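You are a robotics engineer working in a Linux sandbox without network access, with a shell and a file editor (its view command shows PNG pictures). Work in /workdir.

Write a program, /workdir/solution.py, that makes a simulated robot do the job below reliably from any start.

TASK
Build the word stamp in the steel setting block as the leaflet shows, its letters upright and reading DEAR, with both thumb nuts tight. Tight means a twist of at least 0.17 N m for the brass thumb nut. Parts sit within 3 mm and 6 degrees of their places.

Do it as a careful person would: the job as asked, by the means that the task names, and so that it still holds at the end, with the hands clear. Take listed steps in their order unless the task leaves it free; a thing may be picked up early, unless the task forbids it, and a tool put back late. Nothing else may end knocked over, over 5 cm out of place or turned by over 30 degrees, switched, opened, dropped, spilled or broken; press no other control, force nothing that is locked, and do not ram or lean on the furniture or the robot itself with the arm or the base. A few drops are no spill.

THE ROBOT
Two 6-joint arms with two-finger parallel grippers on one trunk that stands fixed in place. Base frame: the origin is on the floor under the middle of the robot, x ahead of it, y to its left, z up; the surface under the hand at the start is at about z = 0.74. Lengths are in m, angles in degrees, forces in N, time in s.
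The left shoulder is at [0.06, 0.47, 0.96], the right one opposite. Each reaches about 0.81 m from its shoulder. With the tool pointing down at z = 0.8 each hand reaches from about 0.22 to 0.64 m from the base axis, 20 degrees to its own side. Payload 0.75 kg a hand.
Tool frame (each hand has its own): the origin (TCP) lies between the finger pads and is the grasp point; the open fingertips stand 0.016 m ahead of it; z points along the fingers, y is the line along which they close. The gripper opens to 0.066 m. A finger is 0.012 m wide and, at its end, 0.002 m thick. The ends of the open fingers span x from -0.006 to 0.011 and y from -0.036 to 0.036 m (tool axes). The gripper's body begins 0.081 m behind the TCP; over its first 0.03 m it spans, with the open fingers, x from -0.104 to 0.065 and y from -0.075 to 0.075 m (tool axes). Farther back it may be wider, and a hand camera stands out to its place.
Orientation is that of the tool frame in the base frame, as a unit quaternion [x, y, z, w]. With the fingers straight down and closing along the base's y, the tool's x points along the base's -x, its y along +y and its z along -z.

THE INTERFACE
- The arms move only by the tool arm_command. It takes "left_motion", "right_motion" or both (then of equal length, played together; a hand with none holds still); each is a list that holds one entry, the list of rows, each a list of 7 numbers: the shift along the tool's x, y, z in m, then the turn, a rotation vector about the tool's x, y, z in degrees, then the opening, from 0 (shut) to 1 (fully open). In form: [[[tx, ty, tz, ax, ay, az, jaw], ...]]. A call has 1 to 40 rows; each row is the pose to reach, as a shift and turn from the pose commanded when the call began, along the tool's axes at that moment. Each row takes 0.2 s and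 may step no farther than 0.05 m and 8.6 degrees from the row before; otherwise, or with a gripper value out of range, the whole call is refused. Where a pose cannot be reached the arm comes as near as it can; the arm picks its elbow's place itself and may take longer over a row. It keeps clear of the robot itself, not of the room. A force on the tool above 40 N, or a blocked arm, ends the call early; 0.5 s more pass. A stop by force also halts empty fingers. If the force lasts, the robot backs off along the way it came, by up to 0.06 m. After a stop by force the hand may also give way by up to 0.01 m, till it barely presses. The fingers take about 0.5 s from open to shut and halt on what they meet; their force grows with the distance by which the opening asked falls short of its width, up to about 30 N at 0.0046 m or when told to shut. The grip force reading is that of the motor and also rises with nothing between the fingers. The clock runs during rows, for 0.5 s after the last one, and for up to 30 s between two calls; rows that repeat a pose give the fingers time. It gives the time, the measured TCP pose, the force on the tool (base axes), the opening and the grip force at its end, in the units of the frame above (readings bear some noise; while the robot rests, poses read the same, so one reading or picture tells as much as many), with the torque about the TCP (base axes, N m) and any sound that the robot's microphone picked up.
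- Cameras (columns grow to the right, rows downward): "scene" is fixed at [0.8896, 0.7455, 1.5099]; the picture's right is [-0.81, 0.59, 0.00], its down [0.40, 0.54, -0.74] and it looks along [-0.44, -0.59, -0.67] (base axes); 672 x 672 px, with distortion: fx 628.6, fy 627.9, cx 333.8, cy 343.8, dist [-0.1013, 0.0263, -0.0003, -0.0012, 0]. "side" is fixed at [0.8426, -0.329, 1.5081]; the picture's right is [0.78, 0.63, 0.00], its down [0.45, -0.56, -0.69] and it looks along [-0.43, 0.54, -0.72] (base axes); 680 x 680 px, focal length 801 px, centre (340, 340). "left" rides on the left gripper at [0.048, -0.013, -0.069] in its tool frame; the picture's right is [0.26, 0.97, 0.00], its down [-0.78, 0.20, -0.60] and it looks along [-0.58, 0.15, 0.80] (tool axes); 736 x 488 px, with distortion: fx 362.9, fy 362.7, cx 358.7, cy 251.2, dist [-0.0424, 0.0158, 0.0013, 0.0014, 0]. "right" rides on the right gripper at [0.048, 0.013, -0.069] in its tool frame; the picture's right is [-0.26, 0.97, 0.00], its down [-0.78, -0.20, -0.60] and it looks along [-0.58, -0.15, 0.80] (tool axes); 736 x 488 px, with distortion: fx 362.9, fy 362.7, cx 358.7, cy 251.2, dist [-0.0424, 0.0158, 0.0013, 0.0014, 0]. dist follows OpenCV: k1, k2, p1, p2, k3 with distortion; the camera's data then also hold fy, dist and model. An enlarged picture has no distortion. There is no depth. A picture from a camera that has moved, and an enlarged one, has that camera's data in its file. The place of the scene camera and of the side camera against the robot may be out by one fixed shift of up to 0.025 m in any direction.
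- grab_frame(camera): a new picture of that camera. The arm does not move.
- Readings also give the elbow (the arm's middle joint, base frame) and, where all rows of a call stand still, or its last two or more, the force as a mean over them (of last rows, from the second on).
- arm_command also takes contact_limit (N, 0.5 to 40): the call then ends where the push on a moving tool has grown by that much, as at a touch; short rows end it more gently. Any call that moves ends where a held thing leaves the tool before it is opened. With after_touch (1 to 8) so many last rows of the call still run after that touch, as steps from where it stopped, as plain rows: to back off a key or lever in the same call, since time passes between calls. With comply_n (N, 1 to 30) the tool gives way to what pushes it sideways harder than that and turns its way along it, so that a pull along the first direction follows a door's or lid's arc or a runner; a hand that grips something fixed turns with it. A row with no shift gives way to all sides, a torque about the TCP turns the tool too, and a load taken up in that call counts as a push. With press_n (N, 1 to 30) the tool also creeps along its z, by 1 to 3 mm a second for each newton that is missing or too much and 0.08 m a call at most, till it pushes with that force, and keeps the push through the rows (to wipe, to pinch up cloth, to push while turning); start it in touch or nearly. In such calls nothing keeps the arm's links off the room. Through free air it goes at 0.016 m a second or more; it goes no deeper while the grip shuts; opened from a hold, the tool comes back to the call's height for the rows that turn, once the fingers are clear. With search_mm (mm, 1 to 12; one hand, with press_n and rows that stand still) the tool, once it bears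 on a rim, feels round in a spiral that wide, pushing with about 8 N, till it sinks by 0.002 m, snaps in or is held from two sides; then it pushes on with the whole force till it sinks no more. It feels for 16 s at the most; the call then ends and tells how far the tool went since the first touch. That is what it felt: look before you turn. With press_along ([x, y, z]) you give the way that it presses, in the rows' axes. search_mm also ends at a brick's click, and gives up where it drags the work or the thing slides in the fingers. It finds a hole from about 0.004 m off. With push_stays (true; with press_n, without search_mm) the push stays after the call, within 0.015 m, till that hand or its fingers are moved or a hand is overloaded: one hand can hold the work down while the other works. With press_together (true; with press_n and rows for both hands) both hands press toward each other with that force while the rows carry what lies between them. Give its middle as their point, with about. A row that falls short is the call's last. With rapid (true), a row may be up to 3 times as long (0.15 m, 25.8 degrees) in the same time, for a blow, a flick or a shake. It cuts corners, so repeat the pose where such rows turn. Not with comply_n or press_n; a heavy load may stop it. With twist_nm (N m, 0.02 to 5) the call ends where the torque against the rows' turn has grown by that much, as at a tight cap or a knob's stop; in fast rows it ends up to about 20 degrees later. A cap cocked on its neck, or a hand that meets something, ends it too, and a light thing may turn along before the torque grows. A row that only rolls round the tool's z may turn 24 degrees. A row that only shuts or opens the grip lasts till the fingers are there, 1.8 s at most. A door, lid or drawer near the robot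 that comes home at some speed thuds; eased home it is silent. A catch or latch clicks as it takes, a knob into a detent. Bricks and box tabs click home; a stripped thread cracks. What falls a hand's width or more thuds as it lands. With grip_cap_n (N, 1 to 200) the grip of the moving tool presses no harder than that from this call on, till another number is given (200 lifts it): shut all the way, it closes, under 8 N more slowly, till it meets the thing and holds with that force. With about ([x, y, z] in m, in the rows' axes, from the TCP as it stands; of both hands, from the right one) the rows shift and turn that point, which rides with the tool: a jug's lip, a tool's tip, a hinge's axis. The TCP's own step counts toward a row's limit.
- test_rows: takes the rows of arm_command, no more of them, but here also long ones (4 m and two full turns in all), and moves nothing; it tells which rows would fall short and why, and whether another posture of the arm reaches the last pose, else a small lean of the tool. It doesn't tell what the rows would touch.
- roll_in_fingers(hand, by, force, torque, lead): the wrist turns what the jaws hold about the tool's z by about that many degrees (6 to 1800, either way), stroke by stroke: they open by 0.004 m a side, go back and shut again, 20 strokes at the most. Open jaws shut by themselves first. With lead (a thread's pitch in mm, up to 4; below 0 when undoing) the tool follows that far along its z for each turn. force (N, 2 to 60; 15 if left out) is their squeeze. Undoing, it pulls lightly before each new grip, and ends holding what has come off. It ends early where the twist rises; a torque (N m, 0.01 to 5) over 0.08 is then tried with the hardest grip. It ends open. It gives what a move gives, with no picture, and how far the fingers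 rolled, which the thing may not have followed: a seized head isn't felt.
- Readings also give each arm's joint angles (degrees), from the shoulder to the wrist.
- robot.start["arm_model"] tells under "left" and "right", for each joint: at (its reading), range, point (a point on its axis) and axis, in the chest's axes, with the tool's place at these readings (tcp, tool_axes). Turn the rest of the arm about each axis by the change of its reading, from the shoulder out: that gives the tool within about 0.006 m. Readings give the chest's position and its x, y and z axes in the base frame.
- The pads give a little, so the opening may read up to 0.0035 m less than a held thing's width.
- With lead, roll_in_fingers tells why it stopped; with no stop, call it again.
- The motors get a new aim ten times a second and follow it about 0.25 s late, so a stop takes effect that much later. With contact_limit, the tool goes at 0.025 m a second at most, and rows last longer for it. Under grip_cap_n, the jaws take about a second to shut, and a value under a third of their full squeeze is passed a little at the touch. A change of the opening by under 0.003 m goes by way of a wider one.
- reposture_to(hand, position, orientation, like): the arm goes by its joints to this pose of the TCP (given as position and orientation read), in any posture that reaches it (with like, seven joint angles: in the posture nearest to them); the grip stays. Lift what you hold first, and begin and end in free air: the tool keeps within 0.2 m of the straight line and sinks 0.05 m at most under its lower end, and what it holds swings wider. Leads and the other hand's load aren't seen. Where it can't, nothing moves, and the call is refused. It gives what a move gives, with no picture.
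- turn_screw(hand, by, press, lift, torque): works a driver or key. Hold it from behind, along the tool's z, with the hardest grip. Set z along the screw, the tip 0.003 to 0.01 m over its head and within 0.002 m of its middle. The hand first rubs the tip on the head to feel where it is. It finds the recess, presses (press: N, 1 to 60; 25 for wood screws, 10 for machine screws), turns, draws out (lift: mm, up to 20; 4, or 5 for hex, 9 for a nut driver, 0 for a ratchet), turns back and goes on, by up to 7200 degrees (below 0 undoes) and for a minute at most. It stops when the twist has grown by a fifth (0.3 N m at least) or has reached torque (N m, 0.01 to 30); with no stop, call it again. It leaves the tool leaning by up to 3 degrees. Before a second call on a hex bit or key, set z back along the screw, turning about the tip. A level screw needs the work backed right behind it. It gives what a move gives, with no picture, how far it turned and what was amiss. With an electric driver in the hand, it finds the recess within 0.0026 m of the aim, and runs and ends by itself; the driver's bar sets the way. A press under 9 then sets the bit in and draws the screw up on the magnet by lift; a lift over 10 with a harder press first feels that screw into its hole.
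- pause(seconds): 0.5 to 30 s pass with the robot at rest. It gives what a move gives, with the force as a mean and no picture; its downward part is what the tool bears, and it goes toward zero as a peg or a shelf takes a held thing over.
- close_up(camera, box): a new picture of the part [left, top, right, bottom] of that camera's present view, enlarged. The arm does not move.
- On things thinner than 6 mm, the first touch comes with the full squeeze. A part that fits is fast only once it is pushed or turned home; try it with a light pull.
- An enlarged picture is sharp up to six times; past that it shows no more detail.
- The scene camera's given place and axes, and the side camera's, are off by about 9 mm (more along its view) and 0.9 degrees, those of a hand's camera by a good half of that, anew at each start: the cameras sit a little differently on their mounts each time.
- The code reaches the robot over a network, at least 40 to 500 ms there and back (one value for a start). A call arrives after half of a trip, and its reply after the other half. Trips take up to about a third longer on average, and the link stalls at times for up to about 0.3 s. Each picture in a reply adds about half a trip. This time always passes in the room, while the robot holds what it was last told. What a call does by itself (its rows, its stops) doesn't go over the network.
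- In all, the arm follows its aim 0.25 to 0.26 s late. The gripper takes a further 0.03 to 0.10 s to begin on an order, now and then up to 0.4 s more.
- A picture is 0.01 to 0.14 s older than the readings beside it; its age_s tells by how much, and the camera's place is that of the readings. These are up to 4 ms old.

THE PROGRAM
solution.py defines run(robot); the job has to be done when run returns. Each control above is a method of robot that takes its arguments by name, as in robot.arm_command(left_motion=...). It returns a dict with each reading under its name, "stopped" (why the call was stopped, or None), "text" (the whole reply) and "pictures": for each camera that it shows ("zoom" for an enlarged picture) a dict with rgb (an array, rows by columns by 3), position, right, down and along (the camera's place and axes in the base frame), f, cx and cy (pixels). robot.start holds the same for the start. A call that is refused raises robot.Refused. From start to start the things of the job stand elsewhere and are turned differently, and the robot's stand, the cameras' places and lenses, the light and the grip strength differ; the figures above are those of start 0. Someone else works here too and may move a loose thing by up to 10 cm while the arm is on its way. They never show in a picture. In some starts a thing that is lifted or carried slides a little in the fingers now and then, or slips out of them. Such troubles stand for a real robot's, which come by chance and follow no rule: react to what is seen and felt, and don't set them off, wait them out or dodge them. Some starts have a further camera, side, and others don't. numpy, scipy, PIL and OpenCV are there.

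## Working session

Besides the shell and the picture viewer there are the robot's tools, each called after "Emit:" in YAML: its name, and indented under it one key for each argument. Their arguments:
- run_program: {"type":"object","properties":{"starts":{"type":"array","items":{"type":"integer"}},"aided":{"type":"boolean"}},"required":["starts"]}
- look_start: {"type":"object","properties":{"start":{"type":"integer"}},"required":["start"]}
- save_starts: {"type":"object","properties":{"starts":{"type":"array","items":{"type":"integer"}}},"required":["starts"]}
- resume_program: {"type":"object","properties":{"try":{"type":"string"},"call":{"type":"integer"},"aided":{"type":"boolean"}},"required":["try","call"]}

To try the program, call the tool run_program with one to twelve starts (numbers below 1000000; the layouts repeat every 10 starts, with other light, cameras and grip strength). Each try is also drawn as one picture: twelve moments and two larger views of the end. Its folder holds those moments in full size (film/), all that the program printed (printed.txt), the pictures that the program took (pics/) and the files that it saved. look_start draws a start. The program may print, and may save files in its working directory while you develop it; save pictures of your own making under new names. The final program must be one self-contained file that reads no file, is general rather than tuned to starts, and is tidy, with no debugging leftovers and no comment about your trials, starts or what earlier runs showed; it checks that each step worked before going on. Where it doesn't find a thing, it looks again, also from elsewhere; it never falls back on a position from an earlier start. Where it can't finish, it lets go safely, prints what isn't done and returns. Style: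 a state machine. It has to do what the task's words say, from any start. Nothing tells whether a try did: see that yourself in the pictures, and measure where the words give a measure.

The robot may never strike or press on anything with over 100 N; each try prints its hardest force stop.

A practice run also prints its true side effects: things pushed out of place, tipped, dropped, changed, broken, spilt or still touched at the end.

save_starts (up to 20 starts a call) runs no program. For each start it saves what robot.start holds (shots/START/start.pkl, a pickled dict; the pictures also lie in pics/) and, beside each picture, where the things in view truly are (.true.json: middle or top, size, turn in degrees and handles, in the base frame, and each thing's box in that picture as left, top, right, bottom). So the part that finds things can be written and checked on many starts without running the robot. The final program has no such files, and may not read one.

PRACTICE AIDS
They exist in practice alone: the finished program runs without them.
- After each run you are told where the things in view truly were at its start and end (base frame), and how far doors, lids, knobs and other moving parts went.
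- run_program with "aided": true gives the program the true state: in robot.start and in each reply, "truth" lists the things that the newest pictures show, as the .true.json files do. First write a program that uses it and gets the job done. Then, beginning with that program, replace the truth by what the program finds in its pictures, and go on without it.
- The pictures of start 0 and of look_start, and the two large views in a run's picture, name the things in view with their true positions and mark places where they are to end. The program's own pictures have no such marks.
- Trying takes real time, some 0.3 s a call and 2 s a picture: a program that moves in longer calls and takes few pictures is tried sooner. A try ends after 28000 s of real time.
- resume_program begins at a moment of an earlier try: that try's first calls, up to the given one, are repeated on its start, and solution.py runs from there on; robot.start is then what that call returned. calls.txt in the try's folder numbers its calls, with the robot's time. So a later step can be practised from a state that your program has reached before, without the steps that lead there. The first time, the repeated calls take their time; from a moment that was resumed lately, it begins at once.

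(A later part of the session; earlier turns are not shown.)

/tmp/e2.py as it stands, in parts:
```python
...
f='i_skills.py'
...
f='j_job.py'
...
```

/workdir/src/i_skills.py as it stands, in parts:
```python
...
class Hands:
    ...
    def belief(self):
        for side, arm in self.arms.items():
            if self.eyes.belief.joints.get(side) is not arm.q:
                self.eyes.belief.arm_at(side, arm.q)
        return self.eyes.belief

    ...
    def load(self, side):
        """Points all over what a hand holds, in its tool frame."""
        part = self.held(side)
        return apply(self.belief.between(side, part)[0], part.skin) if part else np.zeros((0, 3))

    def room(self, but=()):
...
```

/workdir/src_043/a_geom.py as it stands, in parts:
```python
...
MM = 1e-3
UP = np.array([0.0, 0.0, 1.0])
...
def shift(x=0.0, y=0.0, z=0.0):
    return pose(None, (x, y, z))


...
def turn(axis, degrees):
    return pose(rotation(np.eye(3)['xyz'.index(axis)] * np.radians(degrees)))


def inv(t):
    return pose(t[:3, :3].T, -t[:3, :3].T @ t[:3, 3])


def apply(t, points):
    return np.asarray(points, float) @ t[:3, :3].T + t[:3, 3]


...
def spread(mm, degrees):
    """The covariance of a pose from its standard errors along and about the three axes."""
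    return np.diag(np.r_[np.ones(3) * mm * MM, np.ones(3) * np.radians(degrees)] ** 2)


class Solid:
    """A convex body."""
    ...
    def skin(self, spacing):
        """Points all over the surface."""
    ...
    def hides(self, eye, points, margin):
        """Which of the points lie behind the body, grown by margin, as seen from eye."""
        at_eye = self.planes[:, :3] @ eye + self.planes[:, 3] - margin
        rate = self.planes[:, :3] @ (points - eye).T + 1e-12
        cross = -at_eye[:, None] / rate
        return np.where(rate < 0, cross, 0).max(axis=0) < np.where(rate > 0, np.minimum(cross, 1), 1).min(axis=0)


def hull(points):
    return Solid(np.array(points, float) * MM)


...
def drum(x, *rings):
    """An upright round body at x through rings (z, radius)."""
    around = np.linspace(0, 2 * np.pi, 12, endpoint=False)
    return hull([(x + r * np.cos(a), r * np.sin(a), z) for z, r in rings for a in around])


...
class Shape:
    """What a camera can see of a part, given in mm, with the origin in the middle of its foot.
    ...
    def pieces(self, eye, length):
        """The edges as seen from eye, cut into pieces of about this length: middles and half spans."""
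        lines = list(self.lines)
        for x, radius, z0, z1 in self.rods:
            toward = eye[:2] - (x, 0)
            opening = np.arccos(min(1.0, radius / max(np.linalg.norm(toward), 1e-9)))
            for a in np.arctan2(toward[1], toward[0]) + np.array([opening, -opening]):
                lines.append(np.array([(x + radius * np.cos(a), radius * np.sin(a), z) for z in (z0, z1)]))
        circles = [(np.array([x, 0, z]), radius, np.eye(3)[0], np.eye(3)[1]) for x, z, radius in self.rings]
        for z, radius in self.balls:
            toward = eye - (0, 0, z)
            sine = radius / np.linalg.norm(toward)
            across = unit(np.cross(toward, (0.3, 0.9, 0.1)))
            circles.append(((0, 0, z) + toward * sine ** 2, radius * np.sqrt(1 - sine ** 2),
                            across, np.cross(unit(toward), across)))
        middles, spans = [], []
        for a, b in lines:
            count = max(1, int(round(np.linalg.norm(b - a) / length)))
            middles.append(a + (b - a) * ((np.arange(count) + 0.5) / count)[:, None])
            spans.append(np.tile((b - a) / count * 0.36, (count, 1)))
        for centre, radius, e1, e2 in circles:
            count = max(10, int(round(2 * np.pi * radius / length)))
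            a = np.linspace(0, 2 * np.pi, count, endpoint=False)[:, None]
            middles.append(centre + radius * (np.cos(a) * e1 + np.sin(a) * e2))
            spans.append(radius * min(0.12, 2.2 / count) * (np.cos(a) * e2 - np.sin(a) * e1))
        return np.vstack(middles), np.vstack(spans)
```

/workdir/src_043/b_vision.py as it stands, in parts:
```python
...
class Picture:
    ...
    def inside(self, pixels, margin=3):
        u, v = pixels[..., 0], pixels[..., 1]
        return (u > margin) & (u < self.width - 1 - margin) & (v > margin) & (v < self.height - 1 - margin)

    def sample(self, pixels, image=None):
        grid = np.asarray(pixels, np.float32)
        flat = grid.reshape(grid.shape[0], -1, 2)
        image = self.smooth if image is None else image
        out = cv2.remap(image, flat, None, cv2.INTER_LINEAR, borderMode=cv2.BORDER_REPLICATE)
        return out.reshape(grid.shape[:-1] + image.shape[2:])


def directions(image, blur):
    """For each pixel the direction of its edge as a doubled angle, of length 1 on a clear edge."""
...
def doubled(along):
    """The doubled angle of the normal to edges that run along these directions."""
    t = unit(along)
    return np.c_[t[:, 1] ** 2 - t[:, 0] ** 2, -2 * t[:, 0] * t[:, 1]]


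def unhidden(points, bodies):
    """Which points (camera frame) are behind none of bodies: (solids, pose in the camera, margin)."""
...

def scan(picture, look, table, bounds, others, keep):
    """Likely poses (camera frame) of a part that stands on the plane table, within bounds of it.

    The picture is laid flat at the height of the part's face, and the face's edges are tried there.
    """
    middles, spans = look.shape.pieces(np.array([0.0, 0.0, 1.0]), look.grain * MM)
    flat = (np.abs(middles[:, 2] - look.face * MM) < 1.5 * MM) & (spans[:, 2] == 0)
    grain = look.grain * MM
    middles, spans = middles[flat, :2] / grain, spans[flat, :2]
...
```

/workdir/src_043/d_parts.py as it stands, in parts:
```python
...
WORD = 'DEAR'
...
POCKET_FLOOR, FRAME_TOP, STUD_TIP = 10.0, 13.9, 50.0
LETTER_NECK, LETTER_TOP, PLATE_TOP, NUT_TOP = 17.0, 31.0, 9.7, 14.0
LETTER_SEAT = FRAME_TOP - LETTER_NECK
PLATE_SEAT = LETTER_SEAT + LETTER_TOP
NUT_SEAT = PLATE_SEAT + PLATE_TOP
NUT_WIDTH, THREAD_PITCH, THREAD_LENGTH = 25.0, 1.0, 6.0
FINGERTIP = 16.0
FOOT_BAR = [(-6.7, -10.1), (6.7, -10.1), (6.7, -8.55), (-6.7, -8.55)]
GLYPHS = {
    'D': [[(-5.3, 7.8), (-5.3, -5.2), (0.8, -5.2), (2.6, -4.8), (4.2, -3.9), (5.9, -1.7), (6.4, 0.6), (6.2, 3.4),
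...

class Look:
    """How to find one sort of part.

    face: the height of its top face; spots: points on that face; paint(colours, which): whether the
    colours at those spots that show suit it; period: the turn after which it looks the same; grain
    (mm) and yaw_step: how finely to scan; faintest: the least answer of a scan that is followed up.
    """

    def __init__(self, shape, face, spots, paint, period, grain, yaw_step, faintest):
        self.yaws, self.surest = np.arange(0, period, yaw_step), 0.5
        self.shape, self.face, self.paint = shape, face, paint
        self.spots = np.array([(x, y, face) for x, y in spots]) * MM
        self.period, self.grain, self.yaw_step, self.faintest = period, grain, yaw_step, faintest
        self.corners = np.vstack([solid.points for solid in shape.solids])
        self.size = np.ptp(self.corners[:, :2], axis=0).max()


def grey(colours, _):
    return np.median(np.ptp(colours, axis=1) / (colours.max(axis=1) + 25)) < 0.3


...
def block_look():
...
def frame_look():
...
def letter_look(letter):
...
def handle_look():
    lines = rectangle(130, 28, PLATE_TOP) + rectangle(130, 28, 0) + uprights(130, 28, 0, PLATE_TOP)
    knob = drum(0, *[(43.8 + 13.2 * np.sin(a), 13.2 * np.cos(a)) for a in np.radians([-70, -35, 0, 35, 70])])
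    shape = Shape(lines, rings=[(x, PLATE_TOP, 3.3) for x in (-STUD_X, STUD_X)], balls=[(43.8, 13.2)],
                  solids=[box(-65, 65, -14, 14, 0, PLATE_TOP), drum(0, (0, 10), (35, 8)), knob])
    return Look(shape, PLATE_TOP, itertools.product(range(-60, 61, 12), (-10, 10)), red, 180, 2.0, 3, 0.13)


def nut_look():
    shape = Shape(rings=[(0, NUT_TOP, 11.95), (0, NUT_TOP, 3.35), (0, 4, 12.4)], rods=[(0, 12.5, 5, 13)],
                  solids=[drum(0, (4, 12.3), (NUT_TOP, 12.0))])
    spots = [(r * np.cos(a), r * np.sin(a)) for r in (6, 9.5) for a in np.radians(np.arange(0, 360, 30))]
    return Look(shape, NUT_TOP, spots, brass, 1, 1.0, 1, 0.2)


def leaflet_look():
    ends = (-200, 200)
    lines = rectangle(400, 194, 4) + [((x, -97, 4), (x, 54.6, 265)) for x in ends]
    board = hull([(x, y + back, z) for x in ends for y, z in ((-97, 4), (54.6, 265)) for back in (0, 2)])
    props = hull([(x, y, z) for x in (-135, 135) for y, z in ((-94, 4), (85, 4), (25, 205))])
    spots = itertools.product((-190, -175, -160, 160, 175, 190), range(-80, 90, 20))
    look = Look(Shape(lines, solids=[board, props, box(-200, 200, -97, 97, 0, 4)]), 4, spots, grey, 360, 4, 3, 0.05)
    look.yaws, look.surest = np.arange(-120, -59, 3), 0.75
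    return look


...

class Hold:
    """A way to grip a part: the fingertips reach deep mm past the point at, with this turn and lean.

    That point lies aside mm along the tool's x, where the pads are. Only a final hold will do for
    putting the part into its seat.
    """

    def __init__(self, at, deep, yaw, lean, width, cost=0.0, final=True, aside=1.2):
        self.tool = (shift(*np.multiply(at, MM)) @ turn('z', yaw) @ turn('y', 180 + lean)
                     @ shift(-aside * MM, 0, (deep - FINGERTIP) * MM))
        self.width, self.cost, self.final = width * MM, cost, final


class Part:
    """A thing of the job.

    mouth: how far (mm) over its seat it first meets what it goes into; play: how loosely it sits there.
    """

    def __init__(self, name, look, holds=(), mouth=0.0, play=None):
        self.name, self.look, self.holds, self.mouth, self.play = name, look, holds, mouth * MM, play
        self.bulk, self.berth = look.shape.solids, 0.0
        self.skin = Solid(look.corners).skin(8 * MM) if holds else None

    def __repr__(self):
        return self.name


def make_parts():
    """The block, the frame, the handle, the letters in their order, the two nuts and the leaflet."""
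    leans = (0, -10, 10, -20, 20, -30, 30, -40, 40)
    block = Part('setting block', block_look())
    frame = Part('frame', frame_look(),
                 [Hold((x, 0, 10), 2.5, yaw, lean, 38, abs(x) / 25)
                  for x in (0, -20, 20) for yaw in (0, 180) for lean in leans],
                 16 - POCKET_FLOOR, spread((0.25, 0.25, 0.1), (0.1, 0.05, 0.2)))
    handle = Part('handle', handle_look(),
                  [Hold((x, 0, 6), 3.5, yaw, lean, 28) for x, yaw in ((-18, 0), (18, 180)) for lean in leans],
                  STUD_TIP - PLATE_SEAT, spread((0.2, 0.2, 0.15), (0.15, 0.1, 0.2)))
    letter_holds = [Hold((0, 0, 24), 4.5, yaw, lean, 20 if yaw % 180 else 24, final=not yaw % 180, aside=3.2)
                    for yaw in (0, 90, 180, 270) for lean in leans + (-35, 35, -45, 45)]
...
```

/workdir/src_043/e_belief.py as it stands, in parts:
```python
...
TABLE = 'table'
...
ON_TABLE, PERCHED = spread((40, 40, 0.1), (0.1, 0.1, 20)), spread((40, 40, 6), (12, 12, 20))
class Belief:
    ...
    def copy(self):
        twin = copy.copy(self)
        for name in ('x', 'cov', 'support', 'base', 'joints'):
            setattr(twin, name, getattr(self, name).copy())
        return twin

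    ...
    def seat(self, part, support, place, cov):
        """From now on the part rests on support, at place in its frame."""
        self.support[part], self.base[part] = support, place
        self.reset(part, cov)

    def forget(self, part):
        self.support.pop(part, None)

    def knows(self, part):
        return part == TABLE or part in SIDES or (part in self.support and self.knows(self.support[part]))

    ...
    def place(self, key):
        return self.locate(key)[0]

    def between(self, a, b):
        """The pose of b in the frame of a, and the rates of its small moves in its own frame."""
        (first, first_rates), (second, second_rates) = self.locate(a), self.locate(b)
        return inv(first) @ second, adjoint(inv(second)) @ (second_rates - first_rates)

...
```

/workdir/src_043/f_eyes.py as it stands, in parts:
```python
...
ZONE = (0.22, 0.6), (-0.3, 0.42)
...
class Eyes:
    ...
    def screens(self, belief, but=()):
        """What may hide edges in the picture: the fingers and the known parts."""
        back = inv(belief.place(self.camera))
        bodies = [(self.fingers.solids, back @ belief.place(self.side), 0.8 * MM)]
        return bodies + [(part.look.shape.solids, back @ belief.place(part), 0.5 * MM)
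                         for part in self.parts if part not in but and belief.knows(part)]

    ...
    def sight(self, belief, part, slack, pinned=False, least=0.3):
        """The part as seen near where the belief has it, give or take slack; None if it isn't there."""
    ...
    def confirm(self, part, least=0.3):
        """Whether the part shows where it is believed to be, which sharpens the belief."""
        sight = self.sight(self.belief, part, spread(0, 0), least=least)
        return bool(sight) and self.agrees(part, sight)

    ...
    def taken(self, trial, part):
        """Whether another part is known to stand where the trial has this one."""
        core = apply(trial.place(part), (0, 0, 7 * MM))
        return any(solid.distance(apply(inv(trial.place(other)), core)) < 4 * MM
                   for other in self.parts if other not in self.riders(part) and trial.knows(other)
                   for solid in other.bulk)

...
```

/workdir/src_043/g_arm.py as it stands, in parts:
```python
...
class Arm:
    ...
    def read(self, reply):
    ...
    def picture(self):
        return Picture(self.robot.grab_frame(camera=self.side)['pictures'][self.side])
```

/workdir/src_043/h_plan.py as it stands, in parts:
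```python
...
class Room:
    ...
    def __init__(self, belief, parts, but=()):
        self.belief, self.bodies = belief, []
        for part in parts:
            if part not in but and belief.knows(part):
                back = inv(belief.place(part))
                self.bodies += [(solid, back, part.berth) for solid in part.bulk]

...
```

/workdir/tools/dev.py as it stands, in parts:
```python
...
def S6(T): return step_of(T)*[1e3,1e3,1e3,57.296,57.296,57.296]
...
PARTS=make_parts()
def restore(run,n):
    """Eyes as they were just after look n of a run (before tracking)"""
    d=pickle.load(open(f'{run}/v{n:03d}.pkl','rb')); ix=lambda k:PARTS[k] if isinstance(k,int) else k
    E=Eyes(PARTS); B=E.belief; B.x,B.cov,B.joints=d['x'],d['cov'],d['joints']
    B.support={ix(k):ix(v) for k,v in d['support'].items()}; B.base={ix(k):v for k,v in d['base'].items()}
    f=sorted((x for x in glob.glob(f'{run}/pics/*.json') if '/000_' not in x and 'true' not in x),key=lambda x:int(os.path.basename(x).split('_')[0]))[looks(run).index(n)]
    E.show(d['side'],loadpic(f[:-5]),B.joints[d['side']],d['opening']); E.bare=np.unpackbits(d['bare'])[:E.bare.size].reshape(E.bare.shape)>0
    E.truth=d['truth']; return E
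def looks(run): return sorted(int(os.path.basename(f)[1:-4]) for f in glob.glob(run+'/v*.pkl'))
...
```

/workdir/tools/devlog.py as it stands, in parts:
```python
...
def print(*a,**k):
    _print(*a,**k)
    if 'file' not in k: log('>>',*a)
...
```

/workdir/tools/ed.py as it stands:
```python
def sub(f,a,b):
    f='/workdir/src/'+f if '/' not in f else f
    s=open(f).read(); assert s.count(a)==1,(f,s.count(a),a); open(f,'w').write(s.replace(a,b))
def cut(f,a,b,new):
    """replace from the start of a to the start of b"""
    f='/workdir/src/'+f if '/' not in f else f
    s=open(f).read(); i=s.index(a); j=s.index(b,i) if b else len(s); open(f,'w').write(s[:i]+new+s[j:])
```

```bash
cd /workdir && cp -r src src_043b 2>/dev/null; ls -d src_*; cat > /tmp/e.py <<'E'
exec(open('/workdir/tools/ed.py').read())
sub('a_geom.py','''        return np.vstack(middles), np.vstack(spans)
''','''        return np.vstack(middles), np.vstack(spans)


class Toppled:
    """A shape turned about x so that its top falls toward y, with its point at height middle (mm) over the origin."""

    def __init__(self, shape, angle, middle, height):
        self.shape, self.lie = shape, shift(z=height * MM) @ turn('x', -angle) @ shift(z=-middle * MM)
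        self.solids = [Solid(apply(self.lie, solid.points)) for solid in shape.solids]

    def pieces(self, eye, length):
        middles, spans = self.shape.pieces(apply(inv(self.lie), eye), length)
        return apply(self.lie, middles), spans @ self.lie[:3, :3].T
''')
cut('b_vision.py','def scan(',None,'''def stencil_edges(look, eye):
    """The edges that a part is sought by, on the level of its face: middles and spans.

    They are those of its top face or, for a toppled part, all that show from eye.
    """
    level, grain = look.face * MM, look.grain * MM
    middles, spans = look.shape.pieces(eye if look.toppled else UP, grain)
    if not look.toppled:
        flat = (np.abs(middles[:, 2] - level) < 1.5 * MM) & (spans[:, 2] == 0)
        return middles[flat, :2], spans[flat, :2]
    shown = ~np.any([solid.hides(eye, middles, -0.3 * MM) for solid in look.shape.solids], axis=0)
    first, last = (eye + (ends - eye) * (level - eye[2]) / (ends[:, 2:] - eye[2])
                   for ends in (middles[shown] - spans[shown], middles[shown] + spans[shown]))
    return (first + last)[:, :2] / 2, (last - first)[:, :2] / 2


def scan_patch(picture, look, table, bounds, others, keep):
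    """The best answers (strength, pose) of a part's edges in the picture, laid flat at the height of its face."""
    grain = look.grain * MM
    half = int((0.8 * look.size if look.toppled else np.linalg.norm(stencil_edges(look, UP)[0], axis=1).max())
               / grain) + 2
    xs, ys = (np.arange(low - half * grain, high + half * grain, grain) for low, high in bounds)
    grid = apply(table, np.dstack([*np.meshgrid(xs, ys), np.full((len(ys), len(xs)), look.face * MM)]))
    pixels = picture.pixels(grid)
    seen = picture.inside(pixels) & (grid[..., 2] > 0.4 * np.linalg.norm(grid, axis=2))
    sparse = grid[::4, ::4]
    free = unhidden(sparse.reshape(-1, 3), others).reshape(sparse.shape[:2]).astype(np.uint8)
    seen &= cv2.resize(cv2.erode(free, None), None, fx=4, fy=4)[:len(ys), :len(xs)] > 0
    if not seen.any():
        return []
    rows, columns = np.nonzero(seen)
    top, left = max(rows.min() - 2 * half, 0), max(columns.min() - 2 * half, 0)
    crop = np.s_[top:rows.max() + 2 * half + 1, left:columns.max() + 2 * half + 1]
    shrink = grain * picture.f[0] / np.median(np.linalg.norm(grid[seen], axis=1))
    source = cv2.GaussianBlur(picture.rgb, (0, 0), max(0.3, 0.4 * shrink))
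    field = directions(picture.sample(pixels[crop], source), 0.8) * seen[crop][..., None]
    eye = inv(table)[:3, 3] - (xs.mean(), ys.mean(), 0)
    best = best_yaw = None
    for yaw in look.yaws:
        rot = turn('z', yaw)[:3, :3]
        middles, spans = (each @ rot[:2, :2].T for each in stencil_edges(look, eye @ rot))
        cells = np.rint(middles / grain).astype(int).clip(-half, half) + half
        stencil = np.zeros((2 * half + 1, 2 * half + 1, 2), np.float32)
        np.add.at(stencil, (cells[:, 1], cells[:, 0]), doubled(spans))
        response = cv2.matchTemplate(field, stencil, cv2.TM_CCORR) / len(cells)
        if best is None:
            best, best_yaw = response, np.zeros(response.shape)
        best_yaw[response > best] = yaw
        best = np.maximum(best, response)
    found = []
    while len(found) < keep and best.max() > look.faintest:
        row, column = np.unravel_index(best.argmax(), best.shape)
        at = shift(xs[left + column + half], ys[top + row + half])
        found.append((best.max(), table @ at @ turn('z', best_yaw[row, column])))
        cv2.circle(best, (int(column), int(row)), int(0.012 / grain), 0, -1)
    return found


def scan(picture, look, table, bounds, others, keep):
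    """Likely poses (camera frame) of a part that rests on the plane table, within bounds of it.

    A toppled part looks different from place to place, so it is sought patch by patch, and either way round.
    """
    size = 60 * look.grain * MM if look.toppled else 1.0
    ranges = [[(at, min(at + size, high)) for at in np.arange(low, high, size)] for low, high in bounds]
    found = [each for patch in itertools.product(*ranges)
             for each in scan_patch(picture, look, table, patch, others, keep)]
    return [place @ turn('z', yaw) for _, place in sorted(found, key=lambda each: -each[0])[:keep]
            for yaw in (range(0, look.period, 180) if look.toppled else (0,))]
''')
cut('d_parts.py','class Look:','def grey(','''class Look:
    """How to find one sort of part in one posture, and what room it takes.

    face: the height of its top face; spots: points on it, by default on that face; paint(colours, which):
    whether the colours at those spots that show suit it; period: the turn after which it looks the same;
    grain (mm) and yaw_step: how finely to scan; faintest: the least answer of a scan that is followed up.
    """

    def __init__(self, shape, face, spots, paint, period, grain, yaw_step, faintest):
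        self.yaws, self.surest = np.arange(0, period, yaw_step), 0.5
        self.shape, self.face, self.paint, self.toppled = shape, face, paint, isinstance(shape, Toppled)
        self.spots = np.array([(*spot, face)[:3] for spot in spots]) * MM
        self.period, self.grain, self.yaw_step, self.faintest = period, grain, yaw_step, faintest
        self.corners = np.vstack([solid.points for solid in shape.solids])
        self.size = np.ptp(self.corners[:, :2], axis=0).max()
        self.bulk, self.berth = shape.solids, 0.0


''')
sub('d_parts.py','''def nut_look():''','''def toppled_handle_look(upright):
    spots = itertools.product(range(-60, 61, 12), (-2, 2), (27.9,))
    return Look(Toppled(upright.shape, 91.3, PLATE_TOP / 2, 14), 14, spots, red, 360, 2.0, 4, 0.13)


def nut_look():''')
sub('d_parts.py','''def leaflet_look():''','''def toppled_nut_looks():
    """The nut on its rim and upside down, where the boss under its wheel shows."""
    shape = Shape(rings=[(0, NUT_TOP - 0.3, 12.3), (0, NUT_TOP, 3.35), (0, 4.3, 12.3), (0, 0, 5.9), (0, 0, 3.35)],
                  rods=[(0, 12.5, 5, 13), (0, 6, 0.5, 3.5)],
                  solids=[drum(0, (4, 12.5), (NUT_TOP, 12.5)), drum(0, (0, 6), (4, 6))])
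    rim = [(12.5 * np.sin(a), y, 12.5 + 12.5 * np.cos(a)) for a in np.radians(range(-45, 46, 10)) for y in (-3, 0, 3)]
    wheel = [(r * np.cos(a), r * np.sin(a)) for r in (9, 10.5) for a in np.radians(np.arange(0, 360, 30))]
    return (Look(Toppled(shape, 90, 9, 12.5), 12.5, rim, brass, 360, 1.0, 15, 0.15),
            Look(Toppled(shape, 180, 9, 5), 10, wheel, brass, 1, 1.0, 1, 0.15))


def leaflet_look():''')
sub('d_parts.py','''    look.yaws, look.surest = np.arange(-120, -59, 3), 0.75
''','''    look.yaws, look.surest, look.berth = np.arange(-120, -59, 3), 0.75, 4 * MM
    look.bulk = [hull([(x, y, z) for x in ends for y, z in ((-99, 0), (97, 0), (97, 4), (55, 266))])]
''')
cut('d_parts.py','class Hold:',None,'''class Hold:
    """A way to grip a part: the fingertips reach deep mm past the point at, with this turn and lean.

    That point lies aside mm along the tool's x, where the pads are. Only a final hold will do for
    putting the part into its seat. A part that is set down takes the pose tipped on its spot; where the
    hold rights it, it settles from there into its next better posture.
    """

    def __init__(self, at, deep, yaw, lean, width, cost=0.0, final=True, aside=1.2):
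        self.tool = (shift(*np.multiply(at, MM)) @ turn('z', yaw) @ turn('y', 180 + lean)
                     @ shift(-aside * MM, 0, (deep - FINGERTIP) * MM))
        self.width, self.cost, self.final = width * MM, cost, final
        self.tipped, self.rights = np.eye(4), False


def righting_holds(look, at, deep, width, ways, spins=(0,)):
    """Holds across x on a toppled part. A way is the lean to take it with, the angle to tip it by, and a cost."""
    holds = []
    for (lean, angle, cost), sign, spin in itertools.product(ways, (1, -1), spins):
        hold = Hold(at, deep, spin + 90 * sign, lean * sign, width, cost, final=False, aside=4.0)
        tipped = turn('x', angle) @ turn('z', -spin) @ shift(*np.multiply(at, -MM))
        hold.tipped, hold.rights = shift(z=-apply(tipped, look.corners)[:, 2].min()) @ tipped, True
        holds.append(hold)
    return holds


class Part:
    """A thing of the job.

    mouth: how far (mm) over its seat it first meets what it goes into; play: how loosely it sits there;
    toppled: its look and holds in the postures that it may fall into, the better ones first.
    """

    def __init__(self, name, look, holds=(), mouth=0.0, play=None, toppled=()):
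        self.name, self.mouth, self.play = name, mouth * MM, play
        self.postures = [(look, holds), *toppled]
        self.upright = look
        self.assume(0)

    def assume(self, posture):
        self.posture = posture
        self.look, self.holds = self.postures[posture]

    def __repr__(self):
        return self.name


def make_handle():
    look = handle_look()
    side = toppled_handle_look(look)
    holds = [Hold((x, 0, 6), 3.5, yaw, lean, 28) for x, yaw in ((-18, 0), (18, 180)) for lean in LEANS]
    ways = [(lean, angle, (90 - angle) / 20 - lean / 100) for lean in (10, 20, 30, 40) for angle in (70, 80, 88)]
    return Part('handle', look, holds, STUD_TIP - PLATE_SEAT, spread((0.2, 0.2, 0.15), (0.15, 0.1, 0.2)),
                [(side, righting_holds(side, (0, 39, 13.2), 5.5, 26.4, ways))])


def make_nuts():
    look, (rim, inverted) = nut_look(), toppled_nut_looks()
    # The first lean brings the wrist's middle over the stud, so that screwing moves the wrist's joints alone.
    holds = [Hold((0, 0, 10), 5.3, yaw, lean, NUT_WIDTH, final=abs(lean) < 2, aside=4.0)
             for yaw in range(0, 360, 30) for lean in (-1.07, -12, 12, -22, 22, -32, 32, -40, 40)]
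    ways = [(lean, angle, (65 - angle) / 25) for lean in (0, 10, 20, 30) for angle in (40, 50, 65)]
    on_rim = righting_holds(rim, (0, 0, 12.5), 5.0, NUT_WIDTH, ways)
    on_rim += [Hold((0, -2, 14), 6.0, yaw, 0, NUT_TOP, 3.0, final=False, aside=4.0) for yaw in (0, 180)]
    ways = [(38, 80, 0.0), (42, 80, 0.0), (42, 86, 0.0)]
    upside_down = righting_holds(inverted, (0, 0, 7.5), 2.5, NUT_WIDTH, ways, range(0, 360, 30))
    return [Part(name + ' nut', look, holds, STUD_TIP - NUT_SEAT, spread((0.15, 0.15, 0.4), 0.5),
                 [(rim, on_rim), (inverted, upside_down)]) for name in ('first', 'second')]


def make_parts():
    """The block, the frame, the handle, the letters in their order, the two nuts and the leaflet."""
    frame = Part('frame', frame_look(),
                 [Hold((x, 0, 10), 2.5, yaw, lean, 38, abs(x) / 25)
                  for x in (0, -20, 20) for yaw in (0, 180) for lean in LEANS],
                 16 - POCKET_FLOOR, spread((0.25, 0.25, 0.1), (0.1, 0.05, 0.2)))
    letter_holds = [Hold((0, 0, 24), 4.5, yaw, lean, 20 if yaw % 180 else 24, final=not yaw % 180, aside=3.2)
                    for yaw in (0, 90, 180, 270) for lean in LEANS + (-35, 35, -45, 45)]
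    letters = [Part('letter ' + letter, letter_look(letter), letter_holds, FRAME_TOP - LETTER_SEAT,
                    spread((0.3, 0.3, 0.15), (0.5, 0.5, 1.5))) for letter in WORD]
    return [Part('setting block', block_look()), frame, make_handle(), *letters, *make_nuts(),
            Part('leaflet', leaflet_look())]
''')
sub('d_parts.py','''FINGERTIP = 16.0
''','''FINGERTIP = 16.0
LEANS = (0, -10, 10, -20, 20, -30, 30, -40, 40)
''')
sub('f_eyes.py','for solid in other.bulk)','for solid in other.look.bulk)')
sub('h_plan.py','[(solid, back, part.berth) for solid in part.bulk]','[(solid, back, part.look.berth) for solid in part.look.bulk]')
sub('i_skills.py','''        return apply(self.belief.between(side, part)[0], part.skin) if part else np.zeros((0, 3))
''','''        if part is None:
            return np.zeros((0, 3))
        return apply(self.belief.between(side, part)[0], Solid(part.look.corners).skin(8 * MM))
''')
E
python /tmp/e.py; cat > exp/t_rim.py <<'E'
exec(open('/workdir/tools/dev.py').read())
CASES=[('040_start117',8,377,482),('041_start122',7,349,420),('043_start147',7,324,420)]
for run,i,a,b in CASES:
    run='runs/'+run; part=PARTS[i]; ims=[]
    for n in [l for l in looks(run) if a<=l<=b][:int(sys.argv[1])]:
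        E=restore(run,n); E.belief.forget(part)
        for p in PARTS[:-1]:
            if p is not part and E.belief.knows(p): E.confirm(p)
        camera, table = E.belief.place(E.camera), E.belief.place(TABLE)
        print(run,n)
        for post in range(3):
            part.assume(post); t0=time.time()
            G=scan(E.picture,part.look,inv(camera)@table,ZONE,E.screens(E.belief,[part]),3); t1=time.time()
            for g in G:
                tr=E.belief.copy(); tr.seat(part,TABLE,inv(table)@camera@g,ON_TABLE)
                if E.taken(tr,part): continue
                paint=part.look.paint; res=[]
                part.look.paint=lambda c,w:(res.append(paint(c,w)),True)[1]
                s=E.sight(tr,part,spread(0,0),pinned=True); part.look.paint=paint
                if s: print('   posture',post,'%.2f %.2f'%(s.score,s.weakest),res,S6(camera@s.place).round(0),'dist %.2f'%np.linalg.norm(s.place[:3,3]),'t %.1f'%(t1-t0))
        part.assume(0)
E
python exp/t_rim.py 6
```

```text
src_033
src_040
src_041
src_042
src_043
src_043b
runs/040_start117 377
   posture 0 0.56 0.51 [np.False_] [320. -87. 739.  -0.  -0.   0.] dist 0.32 t 0.2
   posture 0 0.59 0.57 [np.False_] [ 462. -275.  739.    0.    0.   -0.] dist 0.46 t 0.2
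   posture 1 0.89 0.83 [np.True_] [319. -86. 739.  -0.  -0. 106.] dist 0.31 t 5.0
   posture 1 0.82 0.77 [np.True_] [318. -86. 739.   0.  -0. -75.] dist 0.31 t 5.0
   posture 1 0.77 0.76 [np.False_] [ 474. -264.  739.   -0.    0.  -29.] dist 0.46 t 5.0
   posture 1 0.50 0.49 [np.False_] [ 400. -195.  739.    0.    0.  119.] dist 0.39 t 5.0
   posture 2 0.65 0.60 [np.False_] [322. -87. 739.   0.  -0.   0.] dist 0.32 t 1.0
runs/040_start117 379
   posture 0 0.50 0.49 [False] [ 396. -197.  739.   -0.   -0.   -0.] dist 0.31 t 0.3
   posture 1 0.54 0.38 [False] [ 589.   92.  739.   -0.    0. -135.] dist 0.54 t 9.8
runs/040_start117 381
   posture 0 0.56 0.55 [np.False_] [ 315. -289.  739.   -0.    0.   -0.] dist 0.45 t 0.3
   posture 1 0.53 0.50 [np.False_] [ 227.   44.  739.    0.   -0. -107.] dist 0.27 t 5.5
   posture 1 0.55 0.51 [np.False_] [229.  43. 739.  -0.  -0.  85.] dist 0.27 t 5.5
   posture 1 0.53 0.51 [np.False_] [ 236.   28.  739.    0.   -0. -121.] dist 0.27 t 5.5
   posture 1 0.56 0.48 [np.False_] [ 317. -299.  739.   -0.    0.    6.] dist 0.46 t 5.5
   posture 1 0.56 0.48 [np.False_] [ 317. -299.  739.   -0.   -0. -174.] dist 0.46 t 5.5
   posture 2 0.56 0.52 [np.False_] [ 316. -295.  739.    0.   -0.    0.] dist 0.46 t 1.3
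runs/040_start117 384
   posture 0 0.74 0.64 [np.False_] [551. 228. 739.  -0.   0.  -0.] dist 0.51 t 0.4
   posture 0 0.63 0.61 [False] [546. 188. 739.   0.   0.  -0.] dist 0.48 t 0.4
   posture 1 0.59 0.54 [False] [571.  75. 739.   0.   0.  63.] dist 0.40 t 8.0
   posture 1 0.67 0.59 [False] [ 571.   76.  739.   -0.    0. -113.] dist 0.40 t 8.0
   posture 1 0.54 0.44 [np.False_] [ 403. -194.  739.    0.   -0. -177.] dist 0.27 t 8.0
   posture 2 0.67 0.61 [np.False_] [554. 235. 739.  -0.   0.   0.] dist 0.52 t 1.3
   posture 2 0.65 0.58 [np.False_] [550. 207. 739.  -0.   0.  -0.] dist 0.50 t 1.3
runs/040_start117 386
   posture 0 0.56 0.53 [np.False_] [376.  -5. 739.   0.   0.  -0.] dist 0.28 t 0.3
   posture 1 1.00 1.00 [np.True_] [318. -86. 739.  -0.   0. -79.] dist 0.31 t 5.0
   posture 1 0.77 0.77 [np.True_] [318. -86. 739.   0.   0. 101.] dist 0.31 t 5.0
   posture 1 0.53 0.37 [np.False_] [ 237.  -28.  739.    0.   -0. -167.] dist 0.34 t 5.0
   posture 1 0.65 0.56 [np.False_] [227. -30. 739.   0.   0.  13.] dist 0.35 t 5.0
   posture 2 0.61 0.54 [np.False_] [317. -87. 739.  -0.  -0.   0.] dist 0.31 t 1.1
runs/040_start117 390
   posture 0 0.67 0.59 [False] [554. 220. 739.  -0.   0.   0.] dist 0.49 t 0.3
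   posture 1 0.78 0.75 [False] [554. 221. 739.  -0.  -0.  85.] dist 0.49 t 8.1
   posture 1 0.78 0.75 [False] [554. 221. 739.   0.  -0. -95.] dist 0.49 t 8.1
   posture 1 0.67 0.58 [np.False_] [594.  91. 739.  -0.  -0. -30.] dist 0.52 t 8.1
   posture 1 0.67 0.57 [np.False_] [247. 189. 739.  -0.  -0.  90.] dist 0.36 t 8.1
   posture 1 0.50 0.36 [np.False_] [247. 186. 739.   0.  -0. -89.] dist 0.36 t 8.1
   posture 2 0.82 0.81 [False] [562. 220. 739.  -0.  -0.  -0.] dist 0.49 t 1.4
   posture 2 0.65 0.63 [np.False_] [321. -87. 739.   0.  -0.  -0.] dist 0.47 t 1.4
runs/041_start122 349
   posture 0 0.50 0.45 [np.False_] [555. 219. 739.  -0.   0.   0.] dist 0.50 t 0.3
   posture 0 0.56 0.48 [np.False_] [325.  10. 739.   0.  -0.  -0.] dist 0.29 t 0.3
   posture 1 0.67 0.43 [np.False_] [229. 237. 739.   0.   0.  82.] dist 0.36 t 8.4
   posture 1 0.50 0.36 [np.False_] [227. 216. 739.   0.   0.  82.] dist 0.34 t 8.4
   posture 1 0.59 0.54 [False] [231. 247. 739.   0.   0.  82.] dist 0.37 t 8.4
   posture 2 0.60 0.57 [False] [563. 222. 739.  -0.  -0.  -0.] dist 0.51 t 1.4
runs/041_start122 352
   posture 0 0.80 0.79 [np.False_] [553. 222. 739.  -0.   0.  -0.] dist 0.51 t 0.5
   posture 0 0.53 0.43 [False] [586.  77. 739.  -0.  -0.   0.] dist 0.44 t 0.5
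   posture 1 0.89 0.85 [np.True_] [ 330.   18.  739.    0.    0. -150.] dist 0.30 t 9.8
   posture 1 0.86 0.85 [np.True_] [330.  19. 739.   0.  -0.  32.] dist 0.30 t 9.8
   posture 1 0.54 0.38 [np.False_] [ 588.   98.  739.   -0.   -0. -155.] dist 0.45 t 9.8
   posture 1 0.77 0.71 [False] [546. 220. 739.   0.   0. 152.] dist 0.50 t 9.8
   posture 1 0.77 0.71 [False] [546. 220. 739.  -0.   0. -28.] dist 0.50 t 9.8
   posture 2 0.66 0.60 [np.False_] [331.  25. 739.   0.  -0.   0.] dist 0.30 t 1.4
runs/041_start122 355
   posture 0 0.50 0.42 [False] [552. 217. 739.  -0.  -0.  -0.] dist 0.38 t 0.4
   posture 0 0.56 0.55 [np.False_] [330.  18. 739.  -0.  -0.  -0.] dist 0.30 t 0.4
   posture 1 0.53 0.42 [False] [556. 217. 739.  -0.   0.  92.] dist 0.38 t 8.2
   posture 1 0.52 0.51 [False] [556. 218. 739.  -0.   0. -86.] dist 0.38 t 8.2
   posture 1 0.95 0.92 [np.True_] [330.  18. 739.  -0.  -0.  29.] dist 0.30 t 8.2
   posture 1 0.83 0.81 [np.True_] [ 330.   18.  739.    0.   -0. -151.] dist 0.30 t 8.2
   posture 1 0.56 0.52 [False] [ 231.   80.  739.   -0.    0. -118.] dist 0.28 t 8.2
   posture 2 0.67 0.64 [np.False_] [ 314. -294.  739.    0.    0.    0.] dist 0.52 t 1.4
runs/041_start122 358
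   posture 0 0.50 0.43 [np.False_] [332.  15. 739.   0.   0.  -0.] dist 0.31 t 0.3
   posture 1 0.88 0.83 [np.True_] [ 330.   18.  739.   -0.    0. -154.] dist 0.31 t 7.6
   posture 1 0.87 0.81 [np.True_] [330.  18. 739.   0.   0.  26.] dist 0.31 t 7.6
   posture 1 0.56 0.53 [False] [ 566.   73.  739.   -0.    0. -106.] dist 0.33 t 7.6
   posture 1 0.50 0.50 [False] [566.  67. 739.   0.   0.  68.] dist 0.32 t 7.6
   posture 2 0.50 0.50 [False] [572.  69. 739.   0.  -0.   0.] dist 0.33 t 1.3
   posture 2 0.64 0.60 [np.False_] [325.  24. 739.  -0.  -0.   0.] dist 0.31 t 1.3
runs/041_start122 361
   posture 0 0.56 0.54 [False] [ 310. -219.  739.   -0.   -0.   -0.] dist 0.45 t 0.3
   posture 1 0.70 0.44 [False] [ 403.  109.  739.    0.   -0. -180.] dist 0.27 t 7.4
   posture 1 0.53 0.37 [np.False_] [402. 108. 739.  -0.  -0.   0.] dist 0.27 t 7.4
   posture 1 0.61 0.40 [np.False_] [ 354.  109.  739.    0.   -0. -179.] dist 0.28 t 7.4
   posture 1 0.50 0.36 [np.False_] [349. 108. 739.  -0.  -0.  -0.] dist 0.29 t 7.4
   posture 1 0.61 0.40 [False] [ 374.  109.  739.    0.   -0. -179.] dist 0.28 t 7.4
   posture 1 0.53 0.37 [np.False_] [372. 108. 739.  -0.  -0.   0.] dist 0.28 t 7.4
   posture 2 0.75 0.73 [np.False_] [ 314. -294.  739.   -0.    0.    0.] dist 0.51 t 1.3
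runs/041_start122 363
   posture 0 0.56 0.55 [False] [551. 218. 739.   0.   0.   0.] dist 0.49 t 0.3
   posture 0 0.50 0.49 [np.False_] [328.  24. 739.   0.  -0.   0.] dist 0.42 t 0.3
   posture 0 0.56 0.48 [False] [577.  81. 739.   0.   0.  -0.] dist 0.52 t 0.3
   posture 1 0.67 0.66 [np.False_] [556. 218. 739.  -0.  -0.  97.] dist 0.50 t 7.3
   posture 1 0.67 0.66 [np.False_] [556. 218. 739.   0.  -0. -83.] dist 0.50 t 7.3
   posture 1 0.94 0.94 [np.True_] [330.  19. 739.  -0.  -0.  26.] dist 0.43 t 7.3
   posture 1 0.81 0.74 [np.True_] [ 330.   19.  739.    0.   -0. -153.] dist 0.43 t 7.3
   posture 2 0.76 0.74 [False] [558. 220. 739.   0.  -0.  -0.] dist 0.50 t 1.3
   posture 2 0.76 0.74 [np.False_] [331.  17. 739.   0.   0.  -0.] dist 0.43 t 1.3
   posture 2 0.59 0.52 [False] [551. 220. 739.  -0.  -0.  -0.] dist 0.49 t 1.3
runs/043_start147 324
   posture 0 0.67 0.59 [np.True_] [554. 223. 739.  -0.   0.   0.] dist 0.41 t 0.3
   posture 1 0.73 0.69 [np.False_] [580. 106. 739.  -0.  -0. 166.] dist 0.40 t 7.6
   posture 1 0.60 0.56 [np.False_] [580. 104. 739.  -0.  -0. -25.] dist 0.40 t 7.6
   posture 1 0.57 0.51 [np.False_] [580. 104. 739.  -0.   0. 155.] dist 0.40 t 7.6
   posture 1 0.56 0.52 [np.False_] [559. 227. 739.  -0.  -0. 111.] dist 0.41 t 7.6
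   posture 1 0.56 0.52 [np.False_] [558. 227. 739.   0.  -0. -69.] dist 0.41 t 7.6
   posture 2 0.63 0.55 [np.True_] [559. 225. 739.  -0.   0.   0.] dist 0.41 t 1.3
   posture 2 0.52 0.52 [np.False_] [436.  93. 739.   0.  -0.  -0.] dist 0.30 t 1.3
runs/043_start147 327
   posture 1 0.56 0.53 [False] [572.  83. 739.  -0.  -0. -92.] dist 0.21 t 4.0
runs/043_start147 333
   posture 0 0.78 0.77 [False] [549. 216. 739.  -0.  -0.  -0.] dist 0.30 t 0.3
   posture 0 0.50 0.48 [False] [544. 226. 739.   0.  -0.  -0.] dist 0.29 t 0.3
   posture 1 0.67 0.66 [np.False_] [548. 218. 739.  -0.  -0.  22.] dist 0.30 t 6.0
   posture 1 0.67 0.66 [np.False_] [ 550.  215.  739.    0.    0. -179.] dist 0.30 t 6.0
   posture 2 0.58 0.57 [False] [574.  88. 739.   0.   0.   0.] dist 0.38 t 1.3
runs/043_start147 335
   posture 0 0.56 0.50 [False] [553. 220. 739.  -0.   0.   0.] dist 0.48 t 0.3
   posture 0 0.50 0.45 [np.False_] [432.  95. 739.  -0.   0.   0.] dist 0.42 t 0.3
   posture 0 0.50 0.46 [False] [571.  88. 739.   0.  -0.   0.] dist 0.50 t 0.3
   posture 1 0.67 0.66 [False] [558. 220. 739.  -0.  -0.  92.] dist 0.49 t 7.4
   posture 1 0.67 0.66 [False] [558. 220. 739.   0.  -0. -88.] dist 0.49 t 7.4
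   posture 1 0.70 0.68 [np.False_] [583.  92. 739.  -0.   0. 168.] dist 0.51 t 7.4
   posture 1 0.62 0.41 [False] [576.  53. 739.  -0.  -0. 154.] dist 0.52 t 7.4
   posture 1 0.67 0.57 [np.False_] [572.  56. 739.   0.  -0. -30.] dist 0.51 t 7.4
   posture 2 0.71 0.69 [False] [560. 223. 739.  -0.  -0.  -0.] dist 0.49 t 1.3
runs/043_start147 337
   posture 0 0.65 0.56 [np.False_] [573.  69. 739.  -0.   0.  -0.] dist 0.49 t 0.3
   posture 1 0.53 0.51 [np.False_] [246. 195. 739.  -0.  -0.  89.] dist 0.37 t 8.6
   posture 1 0.62 0.41 [np.False_] [ 535.  118.  739.   -0.   -0. -175.] dist 0.47 t 8.6
   posture 1 0.67 0.64 [np.False_] [587.  99. 739.   0.   0.   2.] dist 0.50 t 8.6
runs/043_start147 339
   posture 0 0.67 0.64 [False] [551. 222. 739.  -0.   0.   0.] dist 0.41 t 0.3
   posture 0 0.56 0.53 [np.False_] [570.  79. 739.  -0.  -0.  -0.] dist 0.39 t 0.3
   posture 1 0.60 0.60 [False] [550. 225. 739.  -0.   0. -47.] dist 0.41 t 5.1
   posture 1 0.56 0.48 [False] [554. 225. 739.   0.   0. 130.] dist 0.42 t 5.1
   posture 1 0.59 0.54 [np.False_] [573.  48. 739.   0.   0. 149.] dist 0.39 t 5.1
   posture 1 0.61 0.58 [np.False_] [581.  52. 739.   0.  -0.  -8.] dist 0.40 t 5.1
   posture 1 0.62 0.57 [np.False_] [259. 123. 739.   0.   0.   2.] dist 0.34 t 5.1
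   posture 2 0.65 0.64 [False] [554. 229. 739.  -0.  -0.   0.] dist 0.42 t 0.9
   posture 2 0.60 0.58 [np.False_] [440.  94. 739.   0.  -0.  -0.] dist 0.34 t 0.9
```

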